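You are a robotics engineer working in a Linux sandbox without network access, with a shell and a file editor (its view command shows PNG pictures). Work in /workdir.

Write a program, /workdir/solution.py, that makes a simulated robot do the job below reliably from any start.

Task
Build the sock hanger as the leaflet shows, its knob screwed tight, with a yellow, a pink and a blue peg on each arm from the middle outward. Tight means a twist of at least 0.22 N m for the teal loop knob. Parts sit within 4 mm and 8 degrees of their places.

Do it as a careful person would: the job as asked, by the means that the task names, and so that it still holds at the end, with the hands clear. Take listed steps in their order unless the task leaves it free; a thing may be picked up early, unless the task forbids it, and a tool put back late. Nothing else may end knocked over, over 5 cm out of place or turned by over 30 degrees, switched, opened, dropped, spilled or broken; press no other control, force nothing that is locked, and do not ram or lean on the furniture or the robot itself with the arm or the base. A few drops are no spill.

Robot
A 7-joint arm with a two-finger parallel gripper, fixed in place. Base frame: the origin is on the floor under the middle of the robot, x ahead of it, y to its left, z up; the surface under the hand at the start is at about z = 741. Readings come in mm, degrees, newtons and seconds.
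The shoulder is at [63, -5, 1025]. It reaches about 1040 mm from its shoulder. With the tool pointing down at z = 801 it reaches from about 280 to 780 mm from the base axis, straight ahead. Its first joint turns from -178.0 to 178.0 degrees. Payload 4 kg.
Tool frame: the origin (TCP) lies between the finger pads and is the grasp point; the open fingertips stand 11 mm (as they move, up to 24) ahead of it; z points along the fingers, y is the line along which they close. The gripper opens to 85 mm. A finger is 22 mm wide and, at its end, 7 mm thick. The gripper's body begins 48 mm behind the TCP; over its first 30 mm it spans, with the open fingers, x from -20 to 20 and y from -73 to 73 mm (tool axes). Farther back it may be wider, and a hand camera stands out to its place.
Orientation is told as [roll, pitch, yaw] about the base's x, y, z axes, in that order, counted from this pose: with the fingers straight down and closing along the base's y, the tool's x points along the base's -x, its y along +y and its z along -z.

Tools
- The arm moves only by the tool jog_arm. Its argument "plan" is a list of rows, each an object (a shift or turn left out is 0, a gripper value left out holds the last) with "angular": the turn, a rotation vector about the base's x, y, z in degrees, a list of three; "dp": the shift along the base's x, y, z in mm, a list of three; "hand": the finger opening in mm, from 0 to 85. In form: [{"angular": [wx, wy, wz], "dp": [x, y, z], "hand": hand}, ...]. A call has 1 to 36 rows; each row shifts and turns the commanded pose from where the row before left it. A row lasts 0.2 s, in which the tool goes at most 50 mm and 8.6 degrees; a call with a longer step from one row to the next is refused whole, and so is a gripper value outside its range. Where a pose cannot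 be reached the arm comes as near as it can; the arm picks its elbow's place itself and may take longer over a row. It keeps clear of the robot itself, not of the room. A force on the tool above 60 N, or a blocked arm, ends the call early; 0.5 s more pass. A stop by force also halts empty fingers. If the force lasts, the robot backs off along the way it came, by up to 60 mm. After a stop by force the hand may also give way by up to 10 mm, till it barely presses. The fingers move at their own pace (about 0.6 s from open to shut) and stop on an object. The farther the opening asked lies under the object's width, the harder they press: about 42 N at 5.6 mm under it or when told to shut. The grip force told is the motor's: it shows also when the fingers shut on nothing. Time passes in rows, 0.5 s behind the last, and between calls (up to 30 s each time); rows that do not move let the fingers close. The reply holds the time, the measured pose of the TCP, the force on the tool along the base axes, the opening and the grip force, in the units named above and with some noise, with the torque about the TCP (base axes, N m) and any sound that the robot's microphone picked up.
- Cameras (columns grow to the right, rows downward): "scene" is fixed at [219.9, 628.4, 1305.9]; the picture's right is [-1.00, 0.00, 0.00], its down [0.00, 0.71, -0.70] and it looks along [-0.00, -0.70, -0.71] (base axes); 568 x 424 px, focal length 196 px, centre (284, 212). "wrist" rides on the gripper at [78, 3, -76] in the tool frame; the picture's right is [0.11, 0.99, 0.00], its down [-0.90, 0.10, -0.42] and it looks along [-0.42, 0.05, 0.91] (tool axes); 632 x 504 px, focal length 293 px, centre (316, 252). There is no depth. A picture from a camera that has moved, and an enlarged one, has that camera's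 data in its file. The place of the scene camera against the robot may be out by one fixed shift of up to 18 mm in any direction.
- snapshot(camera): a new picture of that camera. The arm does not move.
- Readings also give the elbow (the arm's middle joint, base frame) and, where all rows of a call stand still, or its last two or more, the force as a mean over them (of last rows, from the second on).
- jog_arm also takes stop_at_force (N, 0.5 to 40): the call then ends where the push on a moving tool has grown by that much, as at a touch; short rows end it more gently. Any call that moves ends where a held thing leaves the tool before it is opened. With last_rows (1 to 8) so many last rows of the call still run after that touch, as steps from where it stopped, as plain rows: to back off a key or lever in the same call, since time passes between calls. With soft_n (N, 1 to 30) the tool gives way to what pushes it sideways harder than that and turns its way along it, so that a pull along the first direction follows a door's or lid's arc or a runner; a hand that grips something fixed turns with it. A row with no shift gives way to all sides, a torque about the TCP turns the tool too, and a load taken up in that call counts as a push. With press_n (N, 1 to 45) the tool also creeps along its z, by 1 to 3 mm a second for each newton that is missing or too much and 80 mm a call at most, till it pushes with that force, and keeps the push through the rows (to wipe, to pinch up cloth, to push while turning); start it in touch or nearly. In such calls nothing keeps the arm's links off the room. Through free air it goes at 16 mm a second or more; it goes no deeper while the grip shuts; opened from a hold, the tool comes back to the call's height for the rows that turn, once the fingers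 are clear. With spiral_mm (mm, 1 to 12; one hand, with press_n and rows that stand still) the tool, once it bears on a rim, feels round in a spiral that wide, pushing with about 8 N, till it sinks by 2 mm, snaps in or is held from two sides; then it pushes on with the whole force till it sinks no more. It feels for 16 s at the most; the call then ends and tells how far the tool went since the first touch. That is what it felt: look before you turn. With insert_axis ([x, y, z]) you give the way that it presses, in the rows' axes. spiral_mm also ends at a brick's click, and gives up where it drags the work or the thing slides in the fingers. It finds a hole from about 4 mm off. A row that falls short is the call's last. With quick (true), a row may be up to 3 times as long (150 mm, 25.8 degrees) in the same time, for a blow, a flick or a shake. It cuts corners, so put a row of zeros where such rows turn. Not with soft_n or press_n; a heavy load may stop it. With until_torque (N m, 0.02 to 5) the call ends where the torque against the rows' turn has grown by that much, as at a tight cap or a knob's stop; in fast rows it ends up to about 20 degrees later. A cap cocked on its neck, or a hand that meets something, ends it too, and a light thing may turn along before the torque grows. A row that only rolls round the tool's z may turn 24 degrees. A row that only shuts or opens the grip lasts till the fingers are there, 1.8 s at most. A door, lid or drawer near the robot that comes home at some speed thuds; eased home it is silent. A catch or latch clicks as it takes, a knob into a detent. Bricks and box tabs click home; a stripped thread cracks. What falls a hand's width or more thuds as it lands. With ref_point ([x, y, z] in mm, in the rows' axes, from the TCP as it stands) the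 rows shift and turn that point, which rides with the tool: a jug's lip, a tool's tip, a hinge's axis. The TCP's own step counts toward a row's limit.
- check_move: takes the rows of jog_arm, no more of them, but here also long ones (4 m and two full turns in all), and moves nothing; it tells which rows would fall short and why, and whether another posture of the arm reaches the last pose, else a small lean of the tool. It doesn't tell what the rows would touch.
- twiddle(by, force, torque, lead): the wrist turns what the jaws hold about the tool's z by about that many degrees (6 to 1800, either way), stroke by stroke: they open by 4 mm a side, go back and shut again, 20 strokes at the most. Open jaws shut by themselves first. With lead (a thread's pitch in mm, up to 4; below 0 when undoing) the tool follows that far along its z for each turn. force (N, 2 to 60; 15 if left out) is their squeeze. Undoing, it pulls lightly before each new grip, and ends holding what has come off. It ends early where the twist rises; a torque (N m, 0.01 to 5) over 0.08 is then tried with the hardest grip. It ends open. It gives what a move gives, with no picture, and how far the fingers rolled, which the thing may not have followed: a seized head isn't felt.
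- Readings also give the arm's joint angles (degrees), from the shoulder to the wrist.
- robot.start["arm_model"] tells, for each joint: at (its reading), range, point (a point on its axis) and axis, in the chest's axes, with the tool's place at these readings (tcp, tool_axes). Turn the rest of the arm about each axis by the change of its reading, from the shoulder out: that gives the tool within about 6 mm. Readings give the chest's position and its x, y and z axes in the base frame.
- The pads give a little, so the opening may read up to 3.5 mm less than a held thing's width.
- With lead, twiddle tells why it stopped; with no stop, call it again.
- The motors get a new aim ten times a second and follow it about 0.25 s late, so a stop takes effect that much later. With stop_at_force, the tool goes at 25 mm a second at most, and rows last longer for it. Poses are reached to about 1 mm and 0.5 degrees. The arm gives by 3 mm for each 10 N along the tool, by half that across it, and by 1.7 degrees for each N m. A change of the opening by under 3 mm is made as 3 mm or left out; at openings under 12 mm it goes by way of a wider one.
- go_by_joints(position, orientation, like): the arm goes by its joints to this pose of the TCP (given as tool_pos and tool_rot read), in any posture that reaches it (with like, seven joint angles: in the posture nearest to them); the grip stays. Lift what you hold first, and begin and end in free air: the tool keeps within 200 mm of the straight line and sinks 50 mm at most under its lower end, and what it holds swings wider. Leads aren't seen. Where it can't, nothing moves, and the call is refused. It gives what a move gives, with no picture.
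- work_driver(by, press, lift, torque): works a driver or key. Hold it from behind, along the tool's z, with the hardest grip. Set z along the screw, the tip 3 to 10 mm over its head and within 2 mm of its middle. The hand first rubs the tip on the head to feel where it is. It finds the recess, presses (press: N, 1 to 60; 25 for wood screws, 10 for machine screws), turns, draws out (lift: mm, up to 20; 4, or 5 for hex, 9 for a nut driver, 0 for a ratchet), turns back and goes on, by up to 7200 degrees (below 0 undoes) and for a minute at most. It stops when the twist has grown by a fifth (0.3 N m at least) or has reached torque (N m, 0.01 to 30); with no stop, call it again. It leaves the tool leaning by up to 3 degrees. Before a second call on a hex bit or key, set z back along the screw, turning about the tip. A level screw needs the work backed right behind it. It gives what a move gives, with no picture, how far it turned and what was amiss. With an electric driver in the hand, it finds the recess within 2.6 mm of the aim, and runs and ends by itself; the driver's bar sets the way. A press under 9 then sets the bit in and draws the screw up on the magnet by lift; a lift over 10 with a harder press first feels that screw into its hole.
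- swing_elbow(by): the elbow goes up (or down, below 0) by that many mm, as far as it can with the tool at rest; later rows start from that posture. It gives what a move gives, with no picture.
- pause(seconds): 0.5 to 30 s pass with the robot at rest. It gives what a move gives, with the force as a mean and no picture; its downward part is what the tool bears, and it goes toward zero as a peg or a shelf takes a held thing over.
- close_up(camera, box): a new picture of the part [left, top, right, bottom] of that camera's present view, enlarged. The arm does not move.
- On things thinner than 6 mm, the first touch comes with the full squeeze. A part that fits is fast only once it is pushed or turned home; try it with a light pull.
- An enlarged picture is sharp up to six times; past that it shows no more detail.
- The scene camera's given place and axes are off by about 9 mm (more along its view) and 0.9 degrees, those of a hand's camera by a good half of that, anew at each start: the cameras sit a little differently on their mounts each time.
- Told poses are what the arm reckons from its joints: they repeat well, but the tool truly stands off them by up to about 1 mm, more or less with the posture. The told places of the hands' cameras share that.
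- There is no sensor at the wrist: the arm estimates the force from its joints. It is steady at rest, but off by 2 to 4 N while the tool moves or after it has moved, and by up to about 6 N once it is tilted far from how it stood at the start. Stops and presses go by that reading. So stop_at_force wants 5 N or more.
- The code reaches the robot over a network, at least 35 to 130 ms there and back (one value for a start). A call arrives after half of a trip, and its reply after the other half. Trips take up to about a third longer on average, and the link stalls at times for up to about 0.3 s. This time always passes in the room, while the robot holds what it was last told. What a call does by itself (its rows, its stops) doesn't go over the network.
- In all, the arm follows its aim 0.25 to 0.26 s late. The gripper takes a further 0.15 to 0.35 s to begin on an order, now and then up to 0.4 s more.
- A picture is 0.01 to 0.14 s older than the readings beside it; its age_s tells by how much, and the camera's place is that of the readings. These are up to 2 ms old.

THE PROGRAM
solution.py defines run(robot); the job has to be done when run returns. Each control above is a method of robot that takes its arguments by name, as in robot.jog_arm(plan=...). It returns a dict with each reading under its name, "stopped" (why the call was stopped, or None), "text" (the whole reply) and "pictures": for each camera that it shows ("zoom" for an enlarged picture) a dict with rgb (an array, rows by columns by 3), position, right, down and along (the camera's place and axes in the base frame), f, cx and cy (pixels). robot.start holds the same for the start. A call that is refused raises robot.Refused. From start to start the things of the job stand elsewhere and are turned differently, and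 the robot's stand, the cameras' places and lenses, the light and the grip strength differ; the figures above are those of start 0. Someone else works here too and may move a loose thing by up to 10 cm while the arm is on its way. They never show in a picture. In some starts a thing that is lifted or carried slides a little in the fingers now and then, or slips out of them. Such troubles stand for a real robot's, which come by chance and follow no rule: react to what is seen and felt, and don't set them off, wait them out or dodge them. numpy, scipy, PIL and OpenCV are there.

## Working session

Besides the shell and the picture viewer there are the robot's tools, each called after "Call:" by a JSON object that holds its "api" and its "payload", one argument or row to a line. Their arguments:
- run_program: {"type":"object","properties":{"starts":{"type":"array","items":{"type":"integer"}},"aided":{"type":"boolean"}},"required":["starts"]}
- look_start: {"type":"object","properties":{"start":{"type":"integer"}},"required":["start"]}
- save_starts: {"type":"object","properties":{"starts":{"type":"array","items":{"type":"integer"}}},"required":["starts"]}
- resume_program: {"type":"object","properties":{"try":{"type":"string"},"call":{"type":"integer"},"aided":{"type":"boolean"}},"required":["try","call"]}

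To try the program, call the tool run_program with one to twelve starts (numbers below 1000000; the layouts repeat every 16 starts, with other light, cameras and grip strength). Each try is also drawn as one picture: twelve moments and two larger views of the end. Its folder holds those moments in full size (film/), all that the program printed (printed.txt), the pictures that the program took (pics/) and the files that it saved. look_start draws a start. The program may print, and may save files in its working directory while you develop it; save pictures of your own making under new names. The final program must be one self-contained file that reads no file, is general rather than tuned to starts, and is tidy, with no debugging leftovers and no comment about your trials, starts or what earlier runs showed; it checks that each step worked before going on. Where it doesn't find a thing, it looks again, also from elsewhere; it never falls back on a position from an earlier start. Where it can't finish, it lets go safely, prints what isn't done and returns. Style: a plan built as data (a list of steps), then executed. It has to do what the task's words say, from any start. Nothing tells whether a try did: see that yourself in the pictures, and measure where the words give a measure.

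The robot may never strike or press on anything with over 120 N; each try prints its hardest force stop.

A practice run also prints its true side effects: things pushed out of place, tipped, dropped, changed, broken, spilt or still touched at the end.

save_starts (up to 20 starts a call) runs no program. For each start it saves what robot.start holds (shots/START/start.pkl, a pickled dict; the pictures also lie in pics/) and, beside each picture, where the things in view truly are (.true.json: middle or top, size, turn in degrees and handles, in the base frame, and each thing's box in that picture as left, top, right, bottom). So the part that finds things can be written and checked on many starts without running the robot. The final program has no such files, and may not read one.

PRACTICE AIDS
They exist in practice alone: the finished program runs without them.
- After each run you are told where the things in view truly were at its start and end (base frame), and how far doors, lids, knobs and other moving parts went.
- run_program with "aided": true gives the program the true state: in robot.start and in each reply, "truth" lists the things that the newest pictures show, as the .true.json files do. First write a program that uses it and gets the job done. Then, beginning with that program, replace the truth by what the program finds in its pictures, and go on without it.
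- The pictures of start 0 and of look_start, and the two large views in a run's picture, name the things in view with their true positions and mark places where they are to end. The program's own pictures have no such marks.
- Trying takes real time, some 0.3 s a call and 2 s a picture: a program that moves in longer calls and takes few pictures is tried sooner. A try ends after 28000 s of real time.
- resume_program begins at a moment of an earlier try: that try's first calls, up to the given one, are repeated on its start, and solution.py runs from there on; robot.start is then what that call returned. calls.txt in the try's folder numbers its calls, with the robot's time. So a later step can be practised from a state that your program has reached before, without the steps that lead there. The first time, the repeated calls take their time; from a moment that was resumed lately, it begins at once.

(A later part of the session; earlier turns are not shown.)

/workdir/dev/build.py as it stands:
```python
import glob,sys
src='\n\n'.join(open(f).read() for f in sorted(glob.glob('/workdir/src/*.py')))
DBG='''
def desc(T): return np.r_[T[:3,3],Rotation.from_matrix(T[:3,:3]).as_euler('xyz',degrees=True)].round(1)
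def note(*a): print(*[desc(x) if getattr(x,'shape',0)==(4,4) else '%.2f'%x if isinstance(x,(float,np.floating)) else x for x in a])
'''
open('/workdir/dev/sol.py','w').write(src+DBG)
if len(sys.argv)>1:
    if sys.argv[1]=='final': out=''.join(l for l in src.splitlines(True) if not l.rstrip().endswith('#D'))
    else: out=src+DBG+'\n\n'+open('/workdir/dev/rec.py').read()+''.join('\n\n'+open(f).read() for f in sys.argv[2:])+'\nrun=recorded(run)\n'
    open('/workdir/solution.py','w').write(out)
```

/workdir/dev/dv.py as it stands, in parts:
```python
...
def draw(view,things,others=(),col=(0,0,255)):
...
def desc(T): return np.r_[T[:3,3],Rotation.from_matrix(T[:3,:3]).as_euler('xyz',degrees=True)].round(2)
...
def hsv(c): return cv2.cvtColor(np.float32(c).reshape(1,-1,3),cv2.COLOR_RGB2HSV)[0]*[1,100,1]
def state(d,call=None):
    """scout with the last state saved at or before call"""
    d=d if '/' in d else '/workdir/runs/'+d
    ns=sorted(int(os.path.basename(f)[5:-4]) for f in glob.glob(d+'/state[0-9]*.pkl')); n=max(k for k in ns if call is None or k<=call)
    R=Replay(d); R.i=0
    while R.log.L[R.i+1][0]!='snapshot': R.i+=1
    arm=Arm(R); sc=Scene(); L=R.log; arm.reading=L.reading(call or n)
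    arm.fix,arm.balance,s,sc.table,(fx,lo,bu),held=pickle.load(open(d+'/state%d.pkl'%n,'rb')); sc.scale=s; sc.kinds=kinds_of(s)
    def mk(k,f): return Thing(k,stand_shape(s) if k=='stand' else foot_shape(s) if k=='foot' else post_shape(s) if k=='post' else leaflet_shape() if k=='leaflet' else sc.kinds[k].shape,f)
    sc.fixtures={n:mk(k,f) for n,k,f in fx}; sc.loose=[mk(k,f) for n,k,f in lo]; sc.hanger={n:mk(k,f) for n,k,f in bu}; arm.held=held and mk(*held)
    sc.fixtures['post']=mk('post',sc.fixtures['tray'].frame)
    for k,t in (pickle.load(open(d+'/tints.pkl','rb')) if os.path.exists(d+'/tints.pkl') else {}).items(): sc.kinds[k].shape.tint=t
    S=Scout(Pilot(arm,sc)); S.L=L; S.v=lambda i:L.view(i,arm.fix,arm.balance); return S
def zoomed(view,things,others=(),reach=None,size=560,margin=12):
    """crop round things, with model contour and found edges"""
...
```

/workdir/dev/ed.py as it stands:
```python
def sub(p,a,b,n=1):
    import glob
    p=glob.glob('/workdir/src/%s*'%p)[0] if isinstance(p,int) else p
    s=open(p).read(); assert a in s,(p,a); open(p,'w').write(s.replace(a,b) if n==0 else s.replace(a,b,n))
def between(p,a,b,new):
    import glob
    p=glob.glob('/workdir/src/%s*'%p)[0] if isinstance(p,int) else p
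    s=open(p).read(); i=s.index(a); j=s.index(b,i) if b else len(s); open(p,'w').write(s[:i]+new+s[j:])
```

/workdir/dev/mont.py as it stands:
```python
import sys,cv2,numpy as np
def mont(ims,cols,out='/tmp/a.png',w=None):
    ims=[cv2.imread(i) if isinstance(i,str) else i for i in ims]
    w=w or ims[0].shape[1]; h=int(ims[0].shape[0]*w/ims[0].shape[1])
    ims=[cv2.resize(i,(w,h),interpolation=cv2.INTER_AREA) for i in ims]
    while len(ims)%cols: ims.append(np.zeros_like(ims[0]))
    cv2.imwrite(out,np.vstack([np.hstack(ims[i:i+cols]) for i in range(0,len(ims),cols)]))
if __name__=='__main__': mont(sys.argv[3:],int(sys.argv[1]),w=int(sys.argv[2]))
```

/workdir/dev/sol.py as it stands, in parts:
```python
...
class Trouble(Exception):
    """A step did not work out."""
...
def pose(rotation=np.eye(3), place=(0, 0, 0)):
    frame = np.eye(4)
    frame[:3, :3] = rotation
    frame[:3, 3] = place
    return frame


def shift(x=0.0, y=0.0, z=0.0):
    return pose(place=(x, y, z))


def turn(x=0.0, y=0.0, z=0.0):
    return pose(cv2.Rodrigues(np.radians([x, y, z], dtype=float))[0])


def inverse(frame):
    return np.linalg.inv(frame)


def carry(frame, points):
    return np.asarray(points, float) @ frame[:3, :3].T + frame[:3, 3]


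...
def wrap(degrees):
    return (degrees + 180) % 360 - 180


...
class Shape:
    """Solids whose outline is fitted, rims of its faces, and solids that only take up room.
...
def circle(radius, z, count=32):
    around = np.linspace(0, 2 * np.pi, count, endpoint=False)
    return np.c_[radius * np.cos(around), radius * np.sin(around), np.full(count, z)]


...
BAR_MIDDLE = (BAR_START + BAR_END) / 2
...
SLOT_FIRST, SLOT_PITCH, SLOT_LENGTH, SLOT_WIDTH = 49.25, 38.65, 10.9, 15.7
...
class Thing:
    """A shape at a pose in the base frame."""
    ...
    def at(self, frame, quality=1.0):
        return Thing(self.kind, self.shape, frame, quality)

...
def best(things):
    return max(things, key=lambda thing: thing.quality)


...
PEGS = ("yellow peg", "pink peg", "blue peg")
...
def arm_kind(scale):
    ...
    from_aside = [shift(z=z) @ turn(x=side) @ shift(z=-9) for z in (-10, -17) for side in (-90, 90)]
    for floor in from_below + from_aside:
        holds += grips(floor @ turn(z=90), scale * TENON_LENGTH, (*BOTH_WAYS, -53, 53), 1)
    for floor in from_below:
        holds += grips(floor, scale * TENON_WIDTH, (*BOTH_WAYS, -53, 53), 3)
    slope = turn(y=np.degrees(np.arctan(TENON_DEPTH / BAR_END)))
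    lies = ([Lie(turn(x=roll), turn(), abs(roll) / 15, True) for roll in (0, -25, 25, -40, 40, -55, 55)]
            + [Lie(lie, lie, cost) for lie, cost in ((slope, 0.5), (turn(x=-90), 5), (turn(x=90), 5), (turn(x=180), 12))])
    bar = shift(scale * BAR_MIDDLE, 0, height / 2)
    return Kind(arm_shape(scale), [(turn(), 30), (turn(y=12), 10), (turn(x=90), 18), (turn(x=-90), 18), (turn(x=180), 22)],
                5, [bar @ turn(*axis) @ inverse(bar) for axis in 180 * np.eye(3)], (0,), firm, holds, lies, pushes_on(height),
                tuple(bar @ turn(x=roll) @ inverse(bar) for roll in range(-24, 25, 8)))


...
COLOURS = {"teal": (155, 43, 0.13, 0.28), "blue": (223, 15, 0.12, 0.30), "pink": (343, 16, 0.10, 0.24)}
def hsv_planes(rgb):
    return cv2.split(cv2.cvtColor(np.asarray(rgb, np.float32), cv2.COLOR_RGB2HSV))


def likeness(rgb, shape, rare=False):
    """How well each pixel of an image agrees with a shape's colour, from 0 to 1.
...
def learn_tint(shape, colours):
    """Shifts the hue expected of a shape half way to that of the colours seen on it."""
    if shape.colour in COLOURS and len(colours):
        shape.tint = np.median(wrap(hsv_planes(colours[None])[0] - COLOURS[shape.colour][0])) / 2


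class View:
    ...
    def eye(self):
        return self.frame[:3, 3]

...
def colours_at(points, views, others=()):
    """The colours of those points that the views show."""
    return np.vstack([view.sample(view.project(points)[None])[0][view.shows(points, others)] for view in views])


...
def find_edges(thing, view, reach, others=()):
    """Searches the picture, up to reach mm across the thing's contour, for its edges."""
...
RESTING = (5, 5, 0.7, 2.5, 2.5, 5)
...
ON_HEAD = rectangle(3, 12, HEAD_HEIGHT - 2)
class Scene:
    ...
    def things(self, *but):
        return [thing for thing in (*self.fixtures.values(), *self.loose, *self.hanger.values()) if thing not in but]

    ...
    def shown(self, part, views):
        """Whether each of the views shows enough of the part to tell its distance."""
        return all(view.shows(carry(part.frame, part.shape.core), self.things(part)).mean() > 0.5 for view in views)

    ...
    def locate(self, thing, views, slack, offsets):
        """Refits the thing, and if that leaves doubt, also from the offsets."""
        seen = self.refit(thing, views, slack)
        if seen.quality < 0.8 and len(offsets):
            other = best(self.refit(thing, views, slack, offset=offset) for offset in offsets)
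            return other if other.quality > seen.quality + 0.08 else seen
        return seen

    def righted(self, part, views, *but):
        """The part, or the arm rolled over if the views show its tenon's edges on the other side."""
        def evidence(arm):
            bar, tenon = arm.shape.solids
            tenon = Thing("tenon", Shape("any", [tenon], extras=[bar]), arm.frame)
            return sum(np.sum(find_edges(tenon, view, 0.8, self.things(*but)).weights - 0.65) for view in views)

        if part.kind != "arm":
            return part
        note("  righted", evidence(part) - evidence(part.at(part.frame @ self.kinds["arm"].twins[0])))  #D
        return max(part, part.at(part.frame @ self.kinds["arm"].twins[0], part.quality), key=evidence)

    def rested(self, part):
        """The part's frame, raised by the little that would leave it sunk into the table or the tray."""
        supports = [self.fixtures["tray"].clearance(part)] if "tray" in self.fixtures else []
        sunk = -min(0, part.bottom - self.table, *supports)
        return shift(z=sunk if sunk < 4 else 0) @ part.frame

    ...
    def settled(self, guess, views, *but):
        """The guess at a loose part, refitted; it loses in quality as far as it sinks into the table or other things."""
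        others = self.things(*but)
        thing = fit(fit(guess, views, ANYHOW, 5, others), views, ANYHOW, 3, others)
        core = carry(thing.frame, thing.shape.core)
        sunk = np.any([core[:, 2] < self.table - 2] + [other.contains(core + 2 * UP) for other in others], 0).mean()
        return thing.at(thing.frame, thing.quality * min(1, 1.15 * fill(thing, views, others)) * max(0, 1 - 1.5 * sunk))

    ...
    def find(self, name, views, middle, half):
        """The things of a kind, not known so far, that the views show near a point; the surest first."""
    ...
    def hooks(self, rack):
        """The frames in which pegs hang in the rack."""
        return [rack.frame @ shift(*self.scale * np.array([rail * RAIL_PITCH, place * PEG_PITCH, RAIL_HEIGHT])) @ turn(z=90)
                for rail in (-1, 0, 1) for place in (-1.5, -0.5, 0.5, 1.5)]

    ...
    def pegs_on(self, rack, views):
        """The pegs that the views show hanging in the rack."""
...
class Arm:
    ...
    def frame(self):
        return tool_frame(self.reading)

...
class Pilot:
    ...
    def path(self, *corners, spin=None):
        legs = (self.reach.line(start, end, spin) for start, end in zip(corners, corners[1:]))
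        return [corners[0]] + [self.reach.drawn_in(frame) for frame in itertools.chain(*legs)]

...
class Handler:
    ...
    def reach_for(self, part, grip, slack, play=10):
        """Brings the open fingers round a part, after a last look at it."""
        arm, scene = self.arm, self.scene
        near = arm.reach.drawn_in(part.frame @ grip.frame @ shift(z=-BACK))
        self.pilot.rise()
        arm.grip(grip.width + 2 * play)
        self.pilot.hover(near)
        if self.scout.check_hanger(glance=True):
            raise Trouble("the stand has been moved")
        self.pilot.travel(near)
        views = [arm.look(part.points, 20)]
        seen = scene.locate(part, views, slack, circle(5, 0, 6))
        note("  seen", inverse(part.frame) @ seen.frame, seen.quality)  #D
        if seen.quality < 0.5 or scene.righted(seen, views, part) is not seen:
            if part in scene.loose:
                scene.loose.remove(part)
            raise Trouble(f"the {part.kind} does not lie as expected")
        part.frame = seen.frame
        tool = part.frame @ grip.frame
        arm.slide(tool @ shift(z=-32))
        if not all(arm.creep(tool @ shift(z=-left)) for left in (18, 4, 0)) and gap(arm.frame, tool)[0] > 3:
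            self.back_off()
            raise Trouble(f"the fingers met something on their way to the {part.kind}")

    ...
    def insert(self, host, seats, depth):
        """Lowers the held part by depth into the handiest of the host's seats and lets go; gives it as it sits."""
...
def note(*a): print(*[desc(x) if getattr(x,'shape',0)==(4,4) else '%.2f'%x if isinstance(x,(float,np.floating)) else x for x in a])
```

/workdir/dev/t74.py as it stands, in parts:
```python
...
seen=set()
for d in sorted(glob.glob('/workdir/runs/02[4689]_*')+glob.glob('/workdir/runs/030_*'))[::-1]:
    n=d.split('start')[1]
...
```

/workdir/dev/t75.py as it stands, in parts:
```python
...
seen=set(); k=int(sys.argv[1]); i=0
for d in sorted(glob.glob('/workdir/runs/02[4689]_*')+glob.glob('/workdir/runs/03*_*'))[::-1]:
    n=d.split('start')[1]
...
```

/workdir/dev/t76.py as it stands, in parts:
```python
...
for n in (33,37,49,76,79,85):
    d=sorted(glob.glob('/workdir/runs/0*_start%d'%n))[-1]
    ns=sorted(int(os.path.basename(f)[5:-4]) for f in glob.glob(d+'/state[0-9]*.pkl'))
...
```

View /tmp/m.png

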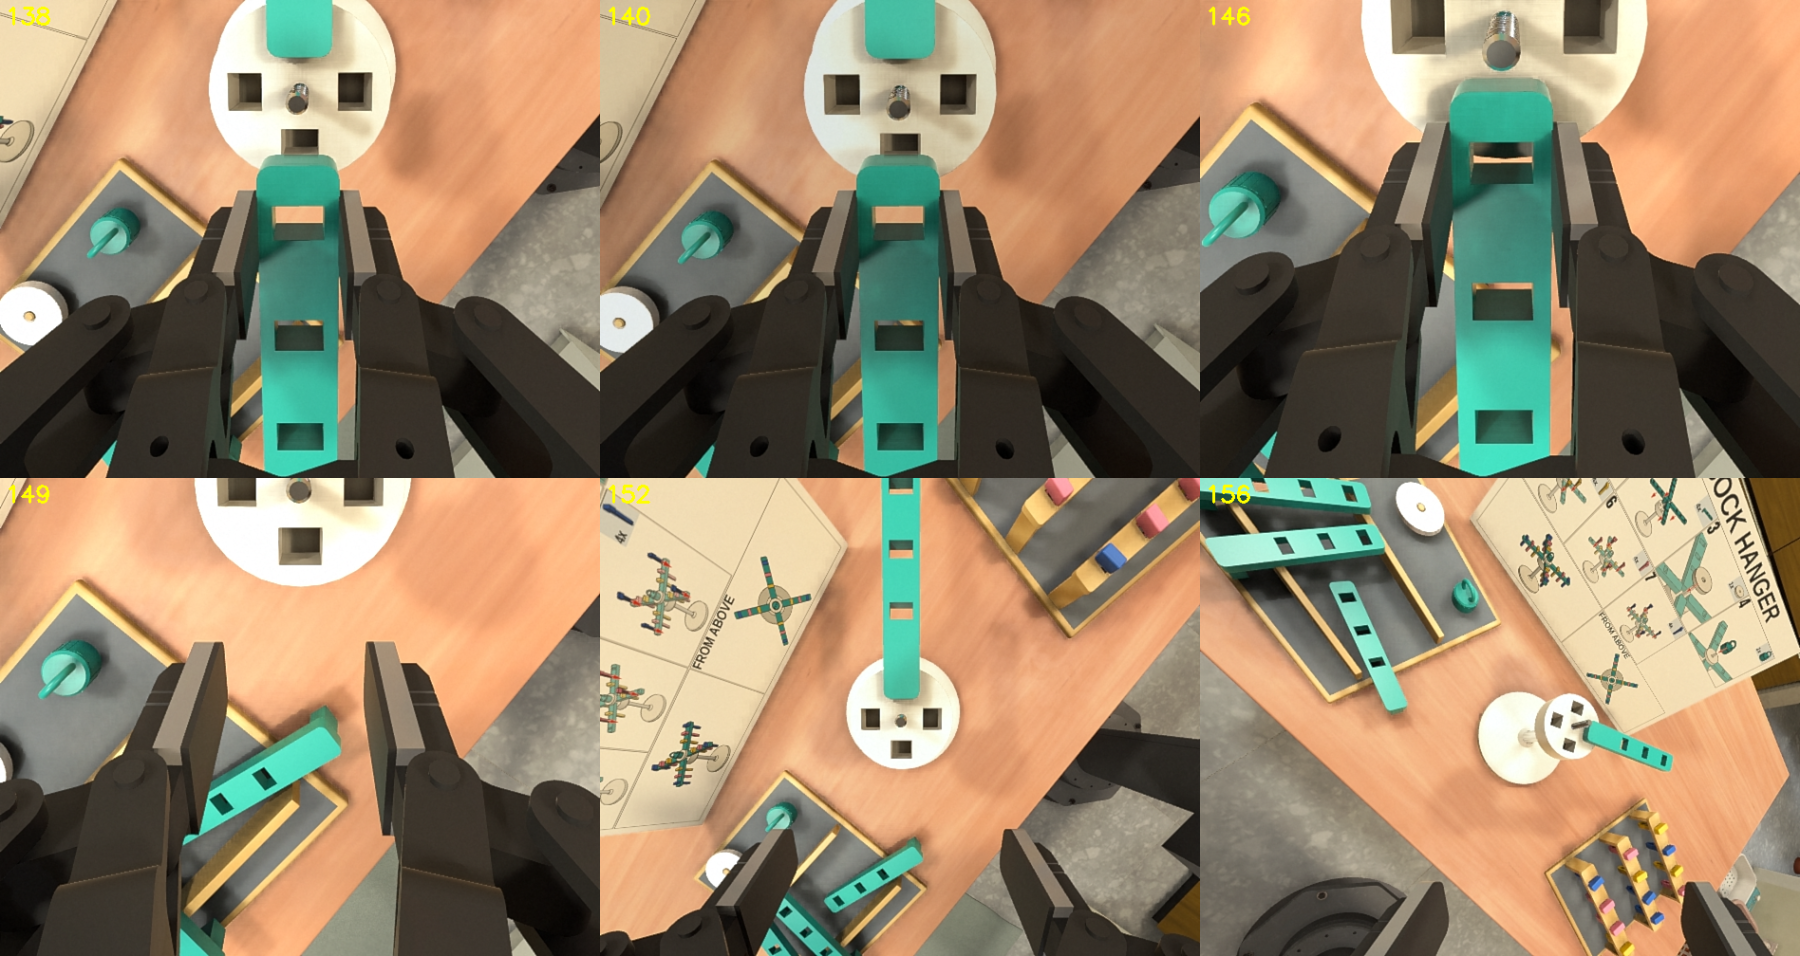

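```bash
cd /workdir; sed -n 1,47p runs/030_start79/out.txt | cut -c1-160; grep -i "arm" runs/030_start79/*.txt | grep -v "^runs/030_start79/out\|calls" | head -12 | cut -c1-260; ls runs/030_start79 | head -30; grep -n "SLOT_\|BAR_\|TENON" src/10_shapes.py | head -20
```

```text
[5]   by joints [69.5, 24.1, -0.8, 46.1, 0.4, 100.1, 90.1] [70.   23.88  0.   46.35 -0.   99.77 90.  ] None
[29] calibrate 7 [ 1.6  0.9 -4.7 -0.   0.3 -0.2] [637.  308.9 901.    0.    0.   38.6] 101.66 0.36
[32]   by joints [-2.4, 15.9, 0.3, 82.1, -0.2, 67.0, 0.1] [-2.23 15.91  0.   82.13  0.09 66.97 -0.36] None
[39] rack [640.7 -24.5 748.5  -0.1   0.2  -9.7] 0.54 10
[45] rack [640.9 -24.6 748.5  -0.    0.1  -9.7] 0.49 11
[45] tint blue peg -0.78
[45] tint pink peg -10.06
[45] tint yellow peg 0.00
[53]   righted 32.29
[53]   righted 23.03
[53]   righted -25.65
[53]   righted -4.20
[53]   righted 22.26
[53] stock arm [493.3 692.5 775.5  -0.3   0.2 -20.6] 0.99
[53] stock arm [481.1 570.3 776.    0.1   0.2 -11.1] 0.96
[53] stock arm [472.  631.6 775.9   0.4   0.3 -11.5] 0.95
[61]   righted 26.74
[61]   righted 33.54
[61] stock arm [602.  506.4 775.4   0.2  -0.  175.7] 0.84
[61] stock cover [693.3 626.7 755.8  -0.3  -1.9   0.8] 0.95
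[61] stock knob [679.7 517.2 748.3   0.   -0.3 -96.7] 0.96
[69]   track tray [-0.2 -0.1 -0.1  0.   0.1  0. ] 0.63
[85]   track tray [-0.2 -0.1 -0.2 -0.   0.1  0. ] 0.64
[93]   track rack [-0.1  0.1 -0.1  0.  -0.1  0. ] 0.47
[93] scale 101.66 table 738.59 fix [ 1.6  0.9 -4.7 -0.   0.3 -0.2]
[93] SAVED arm
[93] take arm [480.9 570.1 776.2  -0.3   0.2 -11.1] grip [ 11.4   0.   26.8 180.   12.  180. ] 25.52 0.07 7
[97]   hanger [ 0.5  0.1 -0.  -0.   0.  -0.1] 0.98
[99]   seen [ 0.1 -0.  -0.8  0.3 -0.1  0.1] 1.00
[99]   righted 60.46
[104]   shut 25.60 [-0.6 -0.2  0.2 -0.   0.1 -0.3] [ 0.83  0.38 -0.67]
[108]   hanger [-0.7 -0.1 -0.  -0.   0.  -0. ] 0.98
[110]   held [ 0.7  0.1 -0.7  0.1 -0.2  0.4] 1.00 25.60 
[110]   host [ 0.4  0.2 -0.   0.  -0.   0. ] 0.97
[112]   held [ 0.2 -0.  -0.2  0.  -0.1  0. ] 1.00 25.60 
[112]   host [-0.1 -0.  -0.   0.  -0.  -0. ] 0.99
[115]   entered 3.50 [ 0.17 -0.44 -2.65] [1.29 0.65 0.41]
[116]   entered 6 [ 0.57 -0.14 -6.65] [ 4.2  2.  -0.4]
[118]   held [ 0.1  0.1  0.1  0.   0.1 -0. ] 0.99 25.60 
[118]   down 1 [ 0.7  0.2  1.2 -0.1 -0.1 -0.1] [-0.57 -1.05  1.9 ]
[121]   sighting arm 4 [ 1.9 -0.2 -0.9  0.2  2.   0.1] 1.00
[121] SAVED arm
[121] take arm [601.8 505.4 775.9   0.4  -1.3 175.2] grip [ 16.6   0.   26.8 180.  -12.  180. ] 25.52 0.07 10
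[125]   hanger [ 0.8  0.1 -0.   0.   0.   0. ] 0.98
[127]   seen [-0.6 -1.  -0.2  0.   0.8  0.5] 0.84
[127]   righted 26.58
[132]   shut 25.60 [-0.2 -0.3  0.1  0.1 -0.1 -0.4] [-0.41 -1.18  1.08]
calls.txt
film
film.png
log.pkl
out.txt
pics
printed.txt
solution.py
state121.pkl
state177.pkl
state205.pkl
state234.pkl
state263.pkl
state292.pkl
state319.pkl
state346.pkl
state414.pkl
state446.pkl
state480.pkl
state514.pkl
state549.pkl
state592.pkl
state633.pkl
state668.pkl
state711.pkl
state744.pkl
state779.pkl
state816.pkl
state93.pkl
tints.pkl
137:BAR_START, BAR_END, BAR_WIDTH, BAR_HEIGHT, BAR_ROUNDING = -9.1, 144.9, 25.1, 11.4, 4.8
138:BAR_MIDDLE = (BAR_START + BAR_END) / 2
139:TENON_LENGTH, TENON_WIDTH, TENON_DEPTH, TENON_CHAMFER = 13.5, 15.4, 23.1, 1.9
140:SLOT_FIRST, SLOT_PITCH, SLOT_LENGTH, SLOT_WIDTH = 49.25, 38.65, 10.9, 15.7
173:    bar = [rectangle(BAR_END - BAR_START, BAR_WIDTH, z, BAR_MIDDLE, BAR_ROUNDING) for z in (0, BAR_HEIGHT)]
174:    tenon = [rectangle(TENON_LENGTH - 2 * cut, TENON_WIDTH - 2 * cut, z)
175:             for cut, z in ((0, 1), (0, TENON_CHAMFER - TENON_DEPTH), (TENON_CHAMFER, -TENON_DEPTH))]
176:    slots = [Rim(scale * rectangle(SLOT_LENGTH, SLOT_WIDTH, z, SLOT_FIRST + SLOT_PITCH * slot), facing)
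177:             for slot in range(3) for z, facing in ((BAR_HEIGHT, 1), (0, -1))]
```

```bash
cd /workdir; cat > dev/t77.py <<'E'
from dv import *
S=state('030_start79',93); sc=S.scene
a=min(sc.loose,key=lambda p:np.linalg.norm(p.frame[:3,3]-[602,506,775])); sc.loose.remove(a)
print([p for p in S.L.pics if 45<p<130])
tray=sc.fixtures.pop('tray'); post=sc.fixtures.pop('post')
ims=[]
for cs in ((49,53),(57,61),(65,69),(127,)):
    vs=[S.v(c) for c in cs]
    print(cs,sc.shown(a,vs))
    for tw in [np.eye(4)]+sc.kinds['arm'].twins:
        t=sc.settled(a.at(a.frame@tw),vs); print('   ',desc(t.frame),round(t.quality,2))
    if len(cs)>1:
        for t in sc.find('arm',vs,a.middle,a.radius+40): print('  found',desc(t.frame),round(t.quality,2))
    t=sc.settled(a.at(a.frame@tw),vs)
    ims+=[zoomed(v,[t],sc.things(),1,480) for v in vs]
mont(ims,4,'/tmp/m.png',480)
E
python3 dev/t77.py
```

```text
[49, 53, 57, 61, 65, 69, 73, 77, 81, 85, 89, 93, 97, 99, 108, 110, 112, 118, 121, 125, 127]
(49, 53) True
    [602.33 506.31 775.54  -0.17  -0.17 175.69] 0.79
    [602.37 506.13 787.1  178.91  -0.24 175.62] 0.66
    [ 463.35  516.82  787.72 -178.78    0.39   -4.44] 0.86
    [463.3  516.89 775.94   0.22   0.3   -4.41] 0.93
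  righted 12.88
  righted 0.00
  found [463.3  516.89 775.94   0.21   0.3   -4.41] 0.93
  found [424.54 522.86 781.32 120.34  -0.45  -4.1 ] 0.64
(57, 61) True
    [602.02 506.36 775.39   0.22  -0.02 175.74] 0.84
    [ 602.04  506.43  787.05 -178.85   -0.01  175.75] 0.75
    [462.85 516.91 786.99 179.88   0.27  -4.34] 0.99
    [462.8  516.92 775.52  -0.13   0.31  -4.35] 1.0
  righted 0.00
  found [462.8  516.92 775.52  -0.13   0.31  -4.35] 1.0
(65, 69) True
    [602.06 506.47 775.46  -0.55  -0.45 175.69] 0.74
    [602.14 506.32 787.09 179.    -0.35 175.73] 0.68
    [ 463.02  516.51  786.79 -179.2    -0.03   -4.24] 0.82
    [463.06 516.7  775.21   0.39  -0.06  -4.26] 0.9
  righted 16.73
  found [463.06 516.7  775.21   0.39  -0.07  -4.26] 0.9
(127,) True
    [601.98 506.52 774.47  -0.29  -0.74 175.75] 0.77
    [602.17 506.44 786.18 179.7   -0.7  175.75] 0.76
    [463.13 516.82 786.87 179.86  -0.02  -4.28] 0.77
    [463.12 516.81 775.31  -0.05   0.01  -4.28] 1.0
```

View /tmp/m.png

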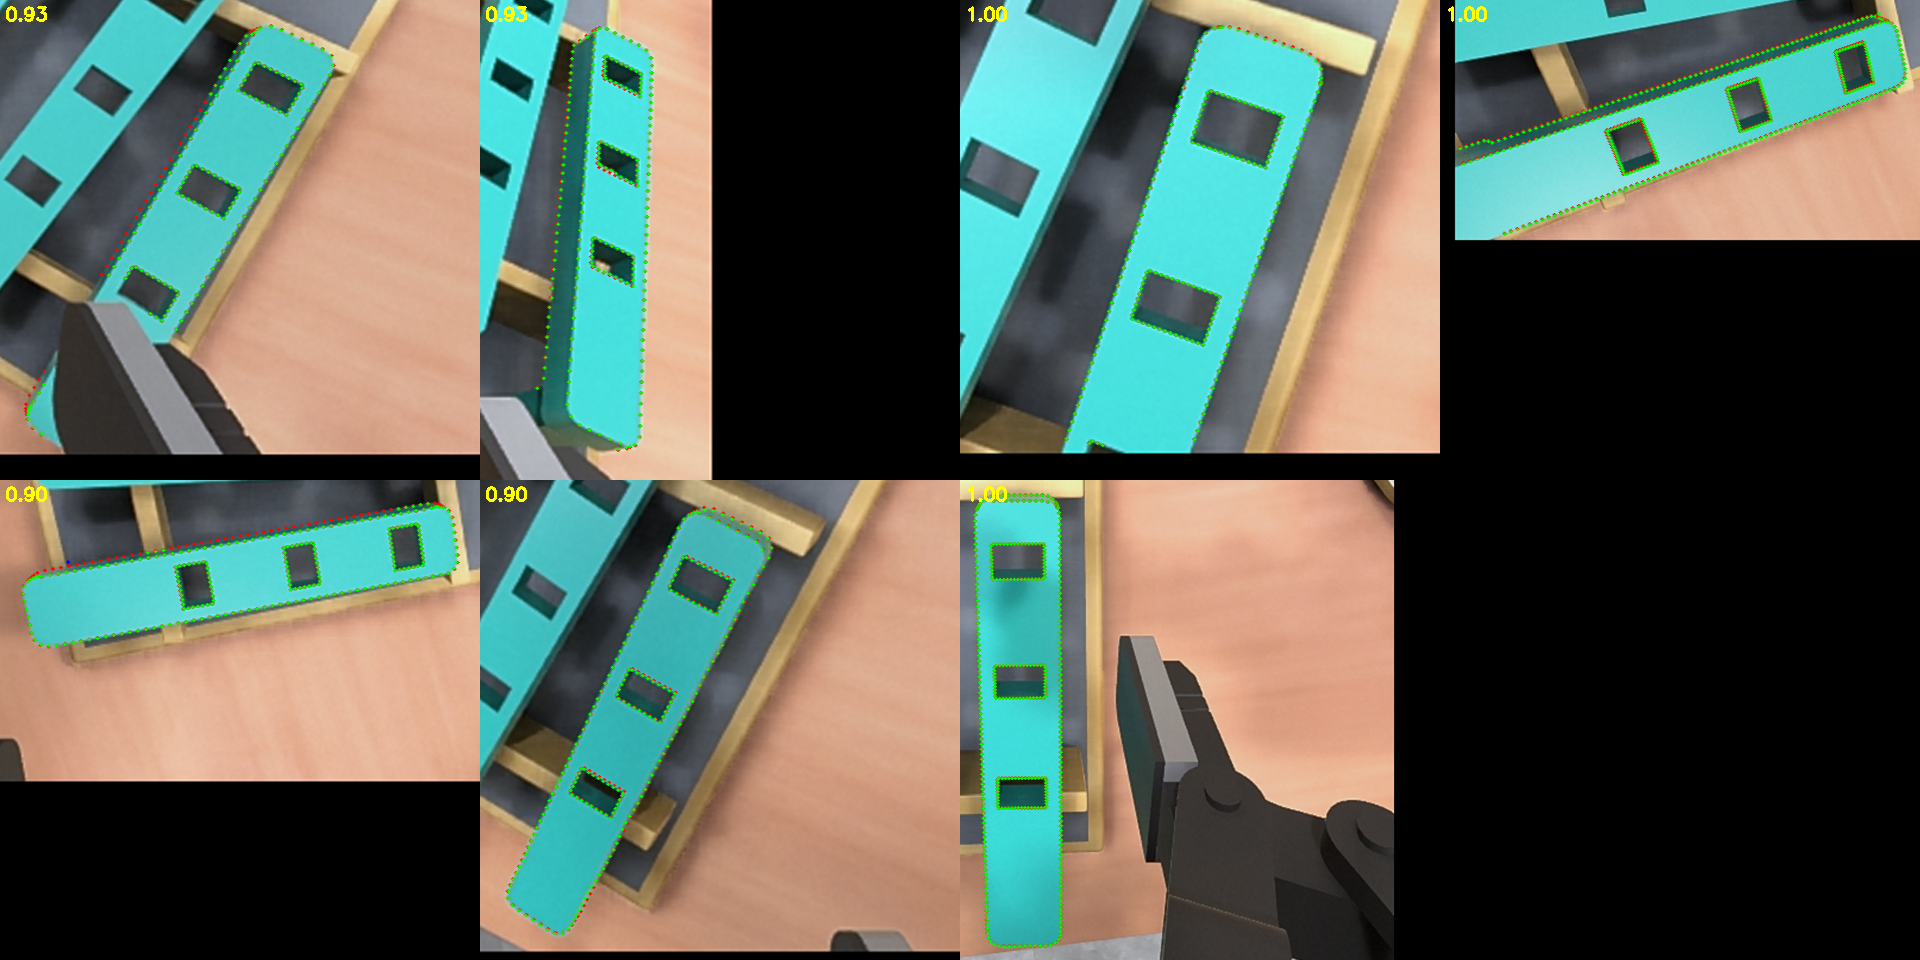

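```bash
cd /workdir; python3 - <<'E'
import sys; sys.path.insert(0,'dev')
from ed import *
between(30,"    def righted(self","    def rested(self",'''    def righted(self, part, views, *but):
        """The part; an arm is turned end for end if that fits better, and rolled over if its tenon shows on the other side."""
        def evidence(arm):
            bar, tenon = arm.shape.solids
            tenon = Thing("tenon", Shape("any", [tenon], extras=[bar]), arm.frame)
            return sum(np.sum(find_edges(tenon, view, 0.8, self.things(*but)).weights - 0.65) for view in views)

        if part.kind != "arm":
            return part
        rolled, *reversals = self.kinds["arm"].twins[:3]
        turned = best(self.settled(part.at(part.frame @ reversal), views, *but) for reversal in reversals)
        note("  righted", turned.quality - part.quality, evidence(part) - evidence(part.at(part.frame @ rolled)))  #D
        part = turned if turned.quality > part.quality + 0.05 else part
        return max(part, part.at(part.frame @ rolled, part.quality), key=evidence)

''')
sub(15,'''    bar = shift(scale * BAR_MIDDLE, 0, height / 2)
''','''    bar, slots = (shift(scale * x, 0, height / 2) for x in (BAR_MIDDLE, SLOT_FIRST + SLOT_PITCH))
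    twins = [bar @ turn(*axis) @ inverse(bar) for axis in 180 * np.eye(3)]
    twins += [slots @ turn(z=180) @ inverse(slots), shift(scale * SLOT_PITCH), shift(-scale * SLOT_PITCH)]
''')
sub(15,"5, [bar @ turn(*axis) @ inverse(bar) for axis in 180 * np.eye(3)], (0,), firm","5, twins, (0,), firm")
sub(70,'''        if seen.quality < 0.5 or scene.righted(seen, views, part) is not seen:
            if part in scene.loose:
                scene.loose.remove(part)
''','''        if seen.quality < 0.5 or (part in scene.loose and scene.righted(seen, views, part) is not seen):
            scene.loose = [other for other in scene.loose if other is not part]
''')
E
grep -n "\.loose" src/65_planner.py
cat > dev/t78.py <<'E'
from dv import *
import re
k=int(sys.argv[1])
for d in sorted(glob.glob('/workdir/runs/02[89]_*')+glob.glob('/workdir/runs/030_*'))[k::2]:
    out=[]; pos=None
    for l in open(d+'/out.txt'):
        if '] take ' in l: pos=[float(x) for x in re.findall(r'-?\d+\.\d*',l)[:6]] if 'take arm' in l else None
        if '  seen' in l and pos:
            c=int(l[1:l.index(']')]); S=state(d,c); sc=S.scene
            p=min(sc.loose,key=lambda p:np.linalg.norm(p.frame[:3,3]-pos[:3])+999*(p.kind!='arm'))
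            p.frame=pose(Rotation.from_euler('xyz',pos[3:],degrees=True).as_matrix(),pos[:3]); vs=[S.v(c)]
            seen=sc.locate(p,vs,RESTING,circle(5,0,6))
            t=best(sc.settled(seen.at(seen.frame@r),vs,p) for r in sc.kinds['arm'].twins[1:3])
            out.append('%d:%.2f%+.2f'%(c,seen.quality,t.quality-seen.quality)); pos=None
    print(os.path.basename(d),*out,flush=True)
E
(python3 dev/t78.py 0 >/tmp/a.txt 2>&1 & sleep 3; python3 dev/t78.py 1 > /tmp/b.txt 2>&1; wait); cat /tmp/a.txt /tmp/b.txt | sort
```

```text
134:        scene.loose, scene.hanger = [part for part in scene.loose if part not in parts], dict(scene.hanger)
028_start46 69:0.99-0.17 103:0.99-0.13 131:1.00-0.34 158:1.00-0.36 199:0.39+0.29 233:0.41+0.26 267:0.96-0.26 294:1.00-0.15
028_start52 75:1.00-0.30 103:1.00-0.33 133:0.99-0.19 161:1.00-0.27 188:1.00-0.32
028_start56 55:1.00-0.33 91:1.00-0.21 119:0.99-0.25 172:0.95-0.18 205:1.00-0.25
028_start57 74:0.98-0.29 110:1.00-0.24 138:0.99-0.15 198:0.99-0.37 225:1.00-0.30
028_start58 105:0.93-0.31 135:1.00-0.37 164:0.88-0.29 191:0.99-0.41 229:0.99-0.41 256:1.00-0.34
028_start59 52:1.00-0.19 79:1.00-0.28 108:1.00-0.28 138:0.96-0.36 165:1.00-0.35
028_start60 97:1.00-0.34 126:0.99-0.32 154:1.00-0.18 184:1.00-0.33
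028_start61 50:0.99-0.33 79:1.00-0.25 109:1.00-0.33 136:1.00-0.39 163:1.00-0.22
028_start62 51:1.00-0.17 79:0.98-0.15 107:1.00-0.37 134:1.00-0.36 161:0.78+0.00
028_start63 68:0.93-0.17 96:1.00-0.38 125:0.99-0.25 156:1.00-0.28 186:1.00-0.31
028_start64 51:0.98-0.21 80:0.97-0.26 111:1.00-0.30 139:0.99-0.32
028_start65 56:0.98-0.13 87:0.96-0.12 115:0.92-0.18 151:0.37+0.14 176:0.99-0.32 209:0.99-0.20 239:0.99-0.21 269:0.98-0.23 302:0.98-0.19 335:0.98-0.14 368:0.98-0.15
029_start56 49:1.00-0.32 82:1.00-0.29 113:1.00-0.22 141:1.00-0.20 168:1.00-0.31
029_start58 91:1.00-0.41 121:1.00-0.37 150:0.90-0.29 177:0.94-0.36 203:0.99-0.35 231:1.00-0.37
029_start65 59:0.96-0.13 93:0.98-0.14 121:0.93-0.14 149:0.98-0.34
029_start66 67:0.92-0.06 95:1.00-0.26 130:0.97-0.38 157:1.00-0.40 184:1.00-0.36
029_start67 60:0.99-0.30 96:1.00-0.18 123:0.98-0.23 151:1.00-0.14
029_start68 69:1.00-0.28 97:1.00-0.31 127:1.00-0.21 155:1.00-0.31 182:1.00-0.30
029_start69 55:0.94-0.28 83:1.00-0.36 111:1.00-0.15 173:1.00-0.40
029_start70 111:0.98-0.23 152:0.98-0.22 190:1.00-0.19 217:0.99-0.24 251:1.00-0.31
029_start71 49:1.00-0.26 83:0.99-0.32 111:1.00-0.32 139:1.00-0.18 176:0.97-0.17 205:1.00-0.23 302:1.00-0.37 332:0.99-0.37 388:0.99-0.15 414:1.00-0.49 444:0.93-0.18
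029_start72 52:0.98-0.17 79:1.00-0.32 109:1.00-0.23 136:0.95-0.22 166:0.99-0.27 187:0.98-0.13 214:1.00-0.32
029_start73 52:0.99-0.12 79:1.00-0.27 115:1.00-0.19 142:0.91-0.26 169:1.00-0.26 200:0.99-0.29 230:1.00-0.21 257:1.00-0.28
029_start78 55:0.98-0.13 86:0.98-0.14 113:1.00-0.15 141:0.00+0.00 161:1.00-0.18 188:1.00-0.38 215:0.94-0.08
030_start74 58:0.00+0.00 86:1.00-0.32 116:0.99-0.31 144:0.95-0.13 171:0.99-0.36 198:1.00-0.19
030_start75 109:1.00-0.20 137:0.99-0.29 166:1.00-0.25 193:0.99-0.33 237:0.97-0.21 263:0.92-0.15 289:1.00-0.18
030_start76 113:0.98-0.36 141:0.99-0.31 169:1.00-0.20 199:1.00-0.34
030_start77 54:1.00-0.28 85:1.00-0.28 112:1.00-0.29 139:0.99-0.33 166:1.00-0.21
030_start79 99:1.00-0.25 127:0.86+0.14 183:1.00-0.27 211:1.00-0.26 239:1.00-0.28 269:1.00-0.29
030_start80 57:1.00-0.19 87:1.00-0.31 118:1.00-0.31 146:1.00-0.36
030_start81 45:0.99-0.10 72:0.98-0.13 99:0.87+0.01 126:1.00-0.29
030_start82 52:0.93-0.09 79:1.00-0.31 119:1.00-0.25 146:0.00+0.00 173:0.91-0.33 207:1.00-0.22 238:1.00-0.33
030_start83 55:0.90-0.22 91:1.00-0.28 119:0.99-0.19 146:0.99-0.27
030_start84 86:1.00-0.22 114:1.00-0.33 144:1.00-0.15 172:1.00-0.13 199:1.00-0.30
030_start85 66:0.99-0.32 95:1.00-0.35 123:1.00-0.13 150:1.00-0.37
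030_start86 84:0.93-0.23 125:0.97-0.30 163:0.99-0.14 190:1.00-0.22 218:0.99-0.31
```

```bash
cd /workdir; for c in pink blue; do grep -h "tint $c" runs/0{24,26,28,29,30}_*/out.txt | awk '{print $NF}' | sort -n | tr '\n' ' '; echo; done
python3 - <<'E'
import sys; sys.path.insert(0,'dev')
from ed import *
between(20,"def learn_tint","class View",'''def learn_tint(shape, colours):
    """Shifts the hue expected of a shape half way to that of the colours that come near it."""
    if shape.colour in COLOURS and len(colours):
        (centre, _, dull, _), (hue, saturation, _) = COLOURS[shape.colour], hsv_planes(colours[None])
        near = (np.abs(wrap(hue - centre)) < 35) & (saturation > dull)
        shape.tint = np.median(wrap(hue - centre)[near]) / 2 if near.any() else 0.0


''')
between(60,"            pegs = scene.pegs_on(rack, views)\n","    def find_tray",'''            heads = colours_at(np.vstack([carry(hook, ON_HEAD) for hook in scene.hooks(rack)]), views)
            for name in PEGS:
                learn_tint(scene.kinds[name].shape, heads)
                note("tint", name, scene.kinds[name].shape.tint)  #D
            pegs = scene.pegs_on(rack, views)
            note("rack", rack.frame, rack.quality, len(pegs))  #D
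            if len(pegs) >= enough:
                scene.loose += pegs
                return rack
        raise Trouble("the pegs are not in sight")

''')
E
cat > dev/t79.py <<'E'
from dv import *
seen=set(); k=int(sys.argv[1]); i=0
for d in sorted(glob.glob('/workdir/runs/02[4689]_*')+glob.glob('/workdir/runs/03*_*'))[::-1]:
    n=d.split('start')[1]
    if n in seen: continue
    seen.add(n); i+=1
    if i%2!=k: continue
    ns=sorted(int(os.path.basename(f)[5:-4]) for f in glob.glob(d+'/state[0-9]*.pkl'))
    S=state(d,ns[0]); sc=S.scene; rack=sc.fixtures.pop('rack'); sc.loose=[]
    old=[sc.kinds[p].shape.tint for p in PEGS]
    at=lambda w:[int(l[1:l.index(']')]) for l in open(d+'/out.txt') if w in l][0]
    vs=[S.v(p) for p in [p for p in S.L.pics if p<=at('] rack')][-2:]]
    heads=colours_at(np.vstack([carry(h,ON_HEAD) for h in sc.hooks(rack)]),vs)
    for p in PEGS: learn_tint(sc.kinds[p].shape,heads)
    P=sc.pegs_on(rack,vs)
    lk=[min([likeness(colours_at(carry(q.frame,ON_HEAD),vs,[rack])[None],q.shape).mean() for q in P if q.kind==p]+[9]) for p in PEGS]
    print(n,np.array([sc.kinds[p].shape.tint for p in PEGS][1:])-old[1:],[sum(q.kind==p for q in P) for p in PEGS],np.array(lk),flush=True)
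E
(python3 dev/t79.py 0 >/tmp/a.txt 2>&1 & sleep 3; python3 dev/t79.py 1 > /tmp/b.txt 2>&1; wait); cat /tmp/a.txt /tmp/b.txt | sort -n | paste - - -
```

```text
-10.06 -6.27 -6.05 -5.12 -5.08 -4.74 -4.66 -4.53 -4.47 -4.04 -3.54 -3.40 -3.34 -2.90 -2.87 -1.77 -1.76 -1.74 -0.52 -0.52 -0.14 -0.06 0.34 0.84 0.86 0.92 1.12 1.49 1.69 2.00 2.13 2.18 2.64 3.33 5.17 10.27 
-4.45 -3.31 -3.21 -3.08 -2.95 -2.74 -2.70 -2.66 -2.55 -2.54 -2.50 -2.48 -2.46 -2.43 -2.38 -2.31 -2.29 -2.03 -1.83 -1.66 -1.57 -1.47 -0.96 -0.94 -0.78 -0.71 -0.63 -0.52 -0.50 -0.47 -0.21 -0.14 -0.13 0.42 0.70 1.26 
32 [-1.18 -2.16] [4, 4, 4] [0.59 1.   1.  ]	33 [ 0.11 -0.4 ] [4, 4, 4] [1. 1. 1.]	34 [-4.57 -2.5 ] [4, 4, 4] [0.43 1.   1.  ]
35 [-0.86 -1.9 ] [4, 4, 4] [0.88 0.93 0.97]	36 [-1.36 -2.79] [4, 4, 4] [0.5  0.68 0.87]	37 [-6.82 -1.39] [4, 4, 4] [0.79 0.79 1.  ]
38 [-0.37 -0.68] [4, 4, 4] [1. 1. 1.]	39 [-3.91 -3.11] [4, 4, 4] [0.59 1.   1.  ]	40 [-0.83 -1.64] [4, 4, 4] [0.99 1.   1.  ]
41 [ 0.46 -1.27] [4, 4, 4] [1. 1. 1.]	42 [ 2.98 -0.73] [4, 4, 4] [0.9 1.  1. ]	43 [-4.53 -3.39] [4, 4, 4] [0.56 0.97 1.  ]
44 [-1.73 -1.72] [4, 4, 4] [0.5  0.99 1.  ]	45 [-0.34 -1.93] [4, 4, 4] [0.53 0.78 1.  ]	46 [0. 0.] [4, 4, 4] [0.96 1.   1.  ]
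47 [ 0.48 -2.16] [3, 4, 3] [0.91 1.   1.  ]	48 [-1.91 -0.79] [4, 4, 4] [0.52 1.   1.  ]	49 [ 2.94 -0.88] [4, 4, 4] [1. 1. 1.]
50 [-1.92 -0.82] [4, 4, 4] [0.74 1.   1.  ]	51 [ 3.38 -0.42] [4, 4, 4] [0.82 1.   1.  ]	52 [0. 0.] [4, 4, 4] [1. 1. 1.]
53 [ 3.17 -0.14] [4, 4, 4] [0.91 0.99 1.  ]	54 [-4.01 -1.22] [4, 4, 4] [0.64 1.   1.  ]	55 [ 1.45 -0.64] [4, 4, 4] [1. 1. 1.]
56 [0. 0.] [4, 4, 4] [0.69 0.93 1.  ]	57 [0. 0.] [4, 4, 4] [1. 1. 1.]	58 [0. 0.] [4, 4, 4] [0.78 1.   1.  ]
59 [0. 0.] [4, 4, 4] [0.99 1.   1.  ]	60 [0. 0.] [4, 4, 4] [0.5 1.  1. ]	61 [0. 0.] [4, 4, 4] [0.77 1.   1.  ]
62 [0.35 0.  ] [4, 4, 4] [1.   0.48 1.  ]	63 [0. 0.] [4, 4, 4] [0.5  0.96 1.  ]	64 [0. 0.] [4, 4, 4] [0.53 0.94 1.  ]
65 [0.16 0.36] [3, 4, 4] [0.72 1.   0.91]	66 [0. 0.] [4, 4, 4] [1.   0.97 1.  ]	67 [0. 0.] [4, 4, 4] [0.74 1.   1.  ]
68 [0. 0.] [4, 4, 4] [0.92 0.99 1.  ]	69 [0. 0.] [4, 4, 4] [0.99 1.   1.  ]	70 [0. 0.] [4, 4, 4] [1. 1. 1.]
71 [0. 0.] [4, 4, 4] [1. 1. 1.]	72 [0. 0.] [4, 4, 4] [0.79 0.63 1.  ]	73 [0. 0.] [4, 4, 4] [0.93 0.98 1.  ]
74 [0. 0.] [4, 4, 4] [0.62 0.91 1.  ]	75 [0. 0.] [4, 4, 4] [0.84 0.65 0.95]	76 [0. 0.] [4, 4, 4] [0.97 1.   1.  ]
77 [0. 0.] [4, 4, 4] [0.82 1.   1.  ]	78 [0. 0.] [4, 4, 4] [0.43 0.78 1.  ]	79 [-0.84 -0.25] [4, 2, 4] [0.5 0.5 1. ]
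80 [0. 0.] [4, 4, 4] [1. 1. 1.]	81 [0. 0.] [4, 4, 4] [0.5 1.  1. ]	82 [0. 0.] [4, 4, 4] [0.56 1.   1.  ]
83 [0. 0.] [4, 4, 4] [0.91 1.   1.  ]	84 [0. 0.] [4, 4, 4] [0.55 1.   1.  ]	85 [0. 0.] [4, 4, 4] [1. 1. 1.]
86 [0. 0.] [4, 4, 4] [1. 1. 1.]		
```

```bash
cd /workdir; cat > dev/t80.py <<'E'
from dv import *
ims=[]
for n in (79,62,47,65):
    d=sorted(glob.glob('/workdir/runs/0*_start%d'%n))[-1]
    ns=sorted(int(os.path.basename(f)[5:-4]) for f in glob.glob(d+'/state[0-9]*.pkl'))
    S=state(d,ns[0]); sc=S.scene; rack=sc.fixtures['rack']
    at=lambda w:[int(l[1:l.index(']')]) for l in open(d+'/out.txt') if w in l][0]
    vs=[S.v(p) for p in [p for p in S.L.pics if p<=at('] rack')][-2:]]
    print(n)
    for p in sc.loose:
        if p.kind=='pink peg' and n in (79,62): print('  ',[hsv(colours_at(carry(p.frame,ON_HEAD),[v],[rack])).mean(0).round() if len(colours_at(carry(p.frame,ON_HEAD),[v],[rack])) else None for v in vs])
    ims+=[draw(v,[]) for v in vs]
mont(ims,4,'/tmp/m.png',480)
E
python3 dev/t80.py
```

```text
79
   [array([291.,  14., 241.]), array([291.,  16., 242.])]
   [array([330.,  31., 236.]), array([244.,  14., 270.])]
   [array([319.,  24., 236.]), array([324.,  24., 236.])]
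   [array([312.,  20., 236.]), array([278.,  15., 249.])]
62
   [array([339.,  14., 246.]), array([342.,  45., 245.])]
   [array([330.,  13., 246.]), array([337.,  33., 245.])]
   [array([333.,  23., 246.]), array([297.,   9., 248.])]
   [array([334.,  27., 246.]), array([330.,  22., 245.])]
47
65
```

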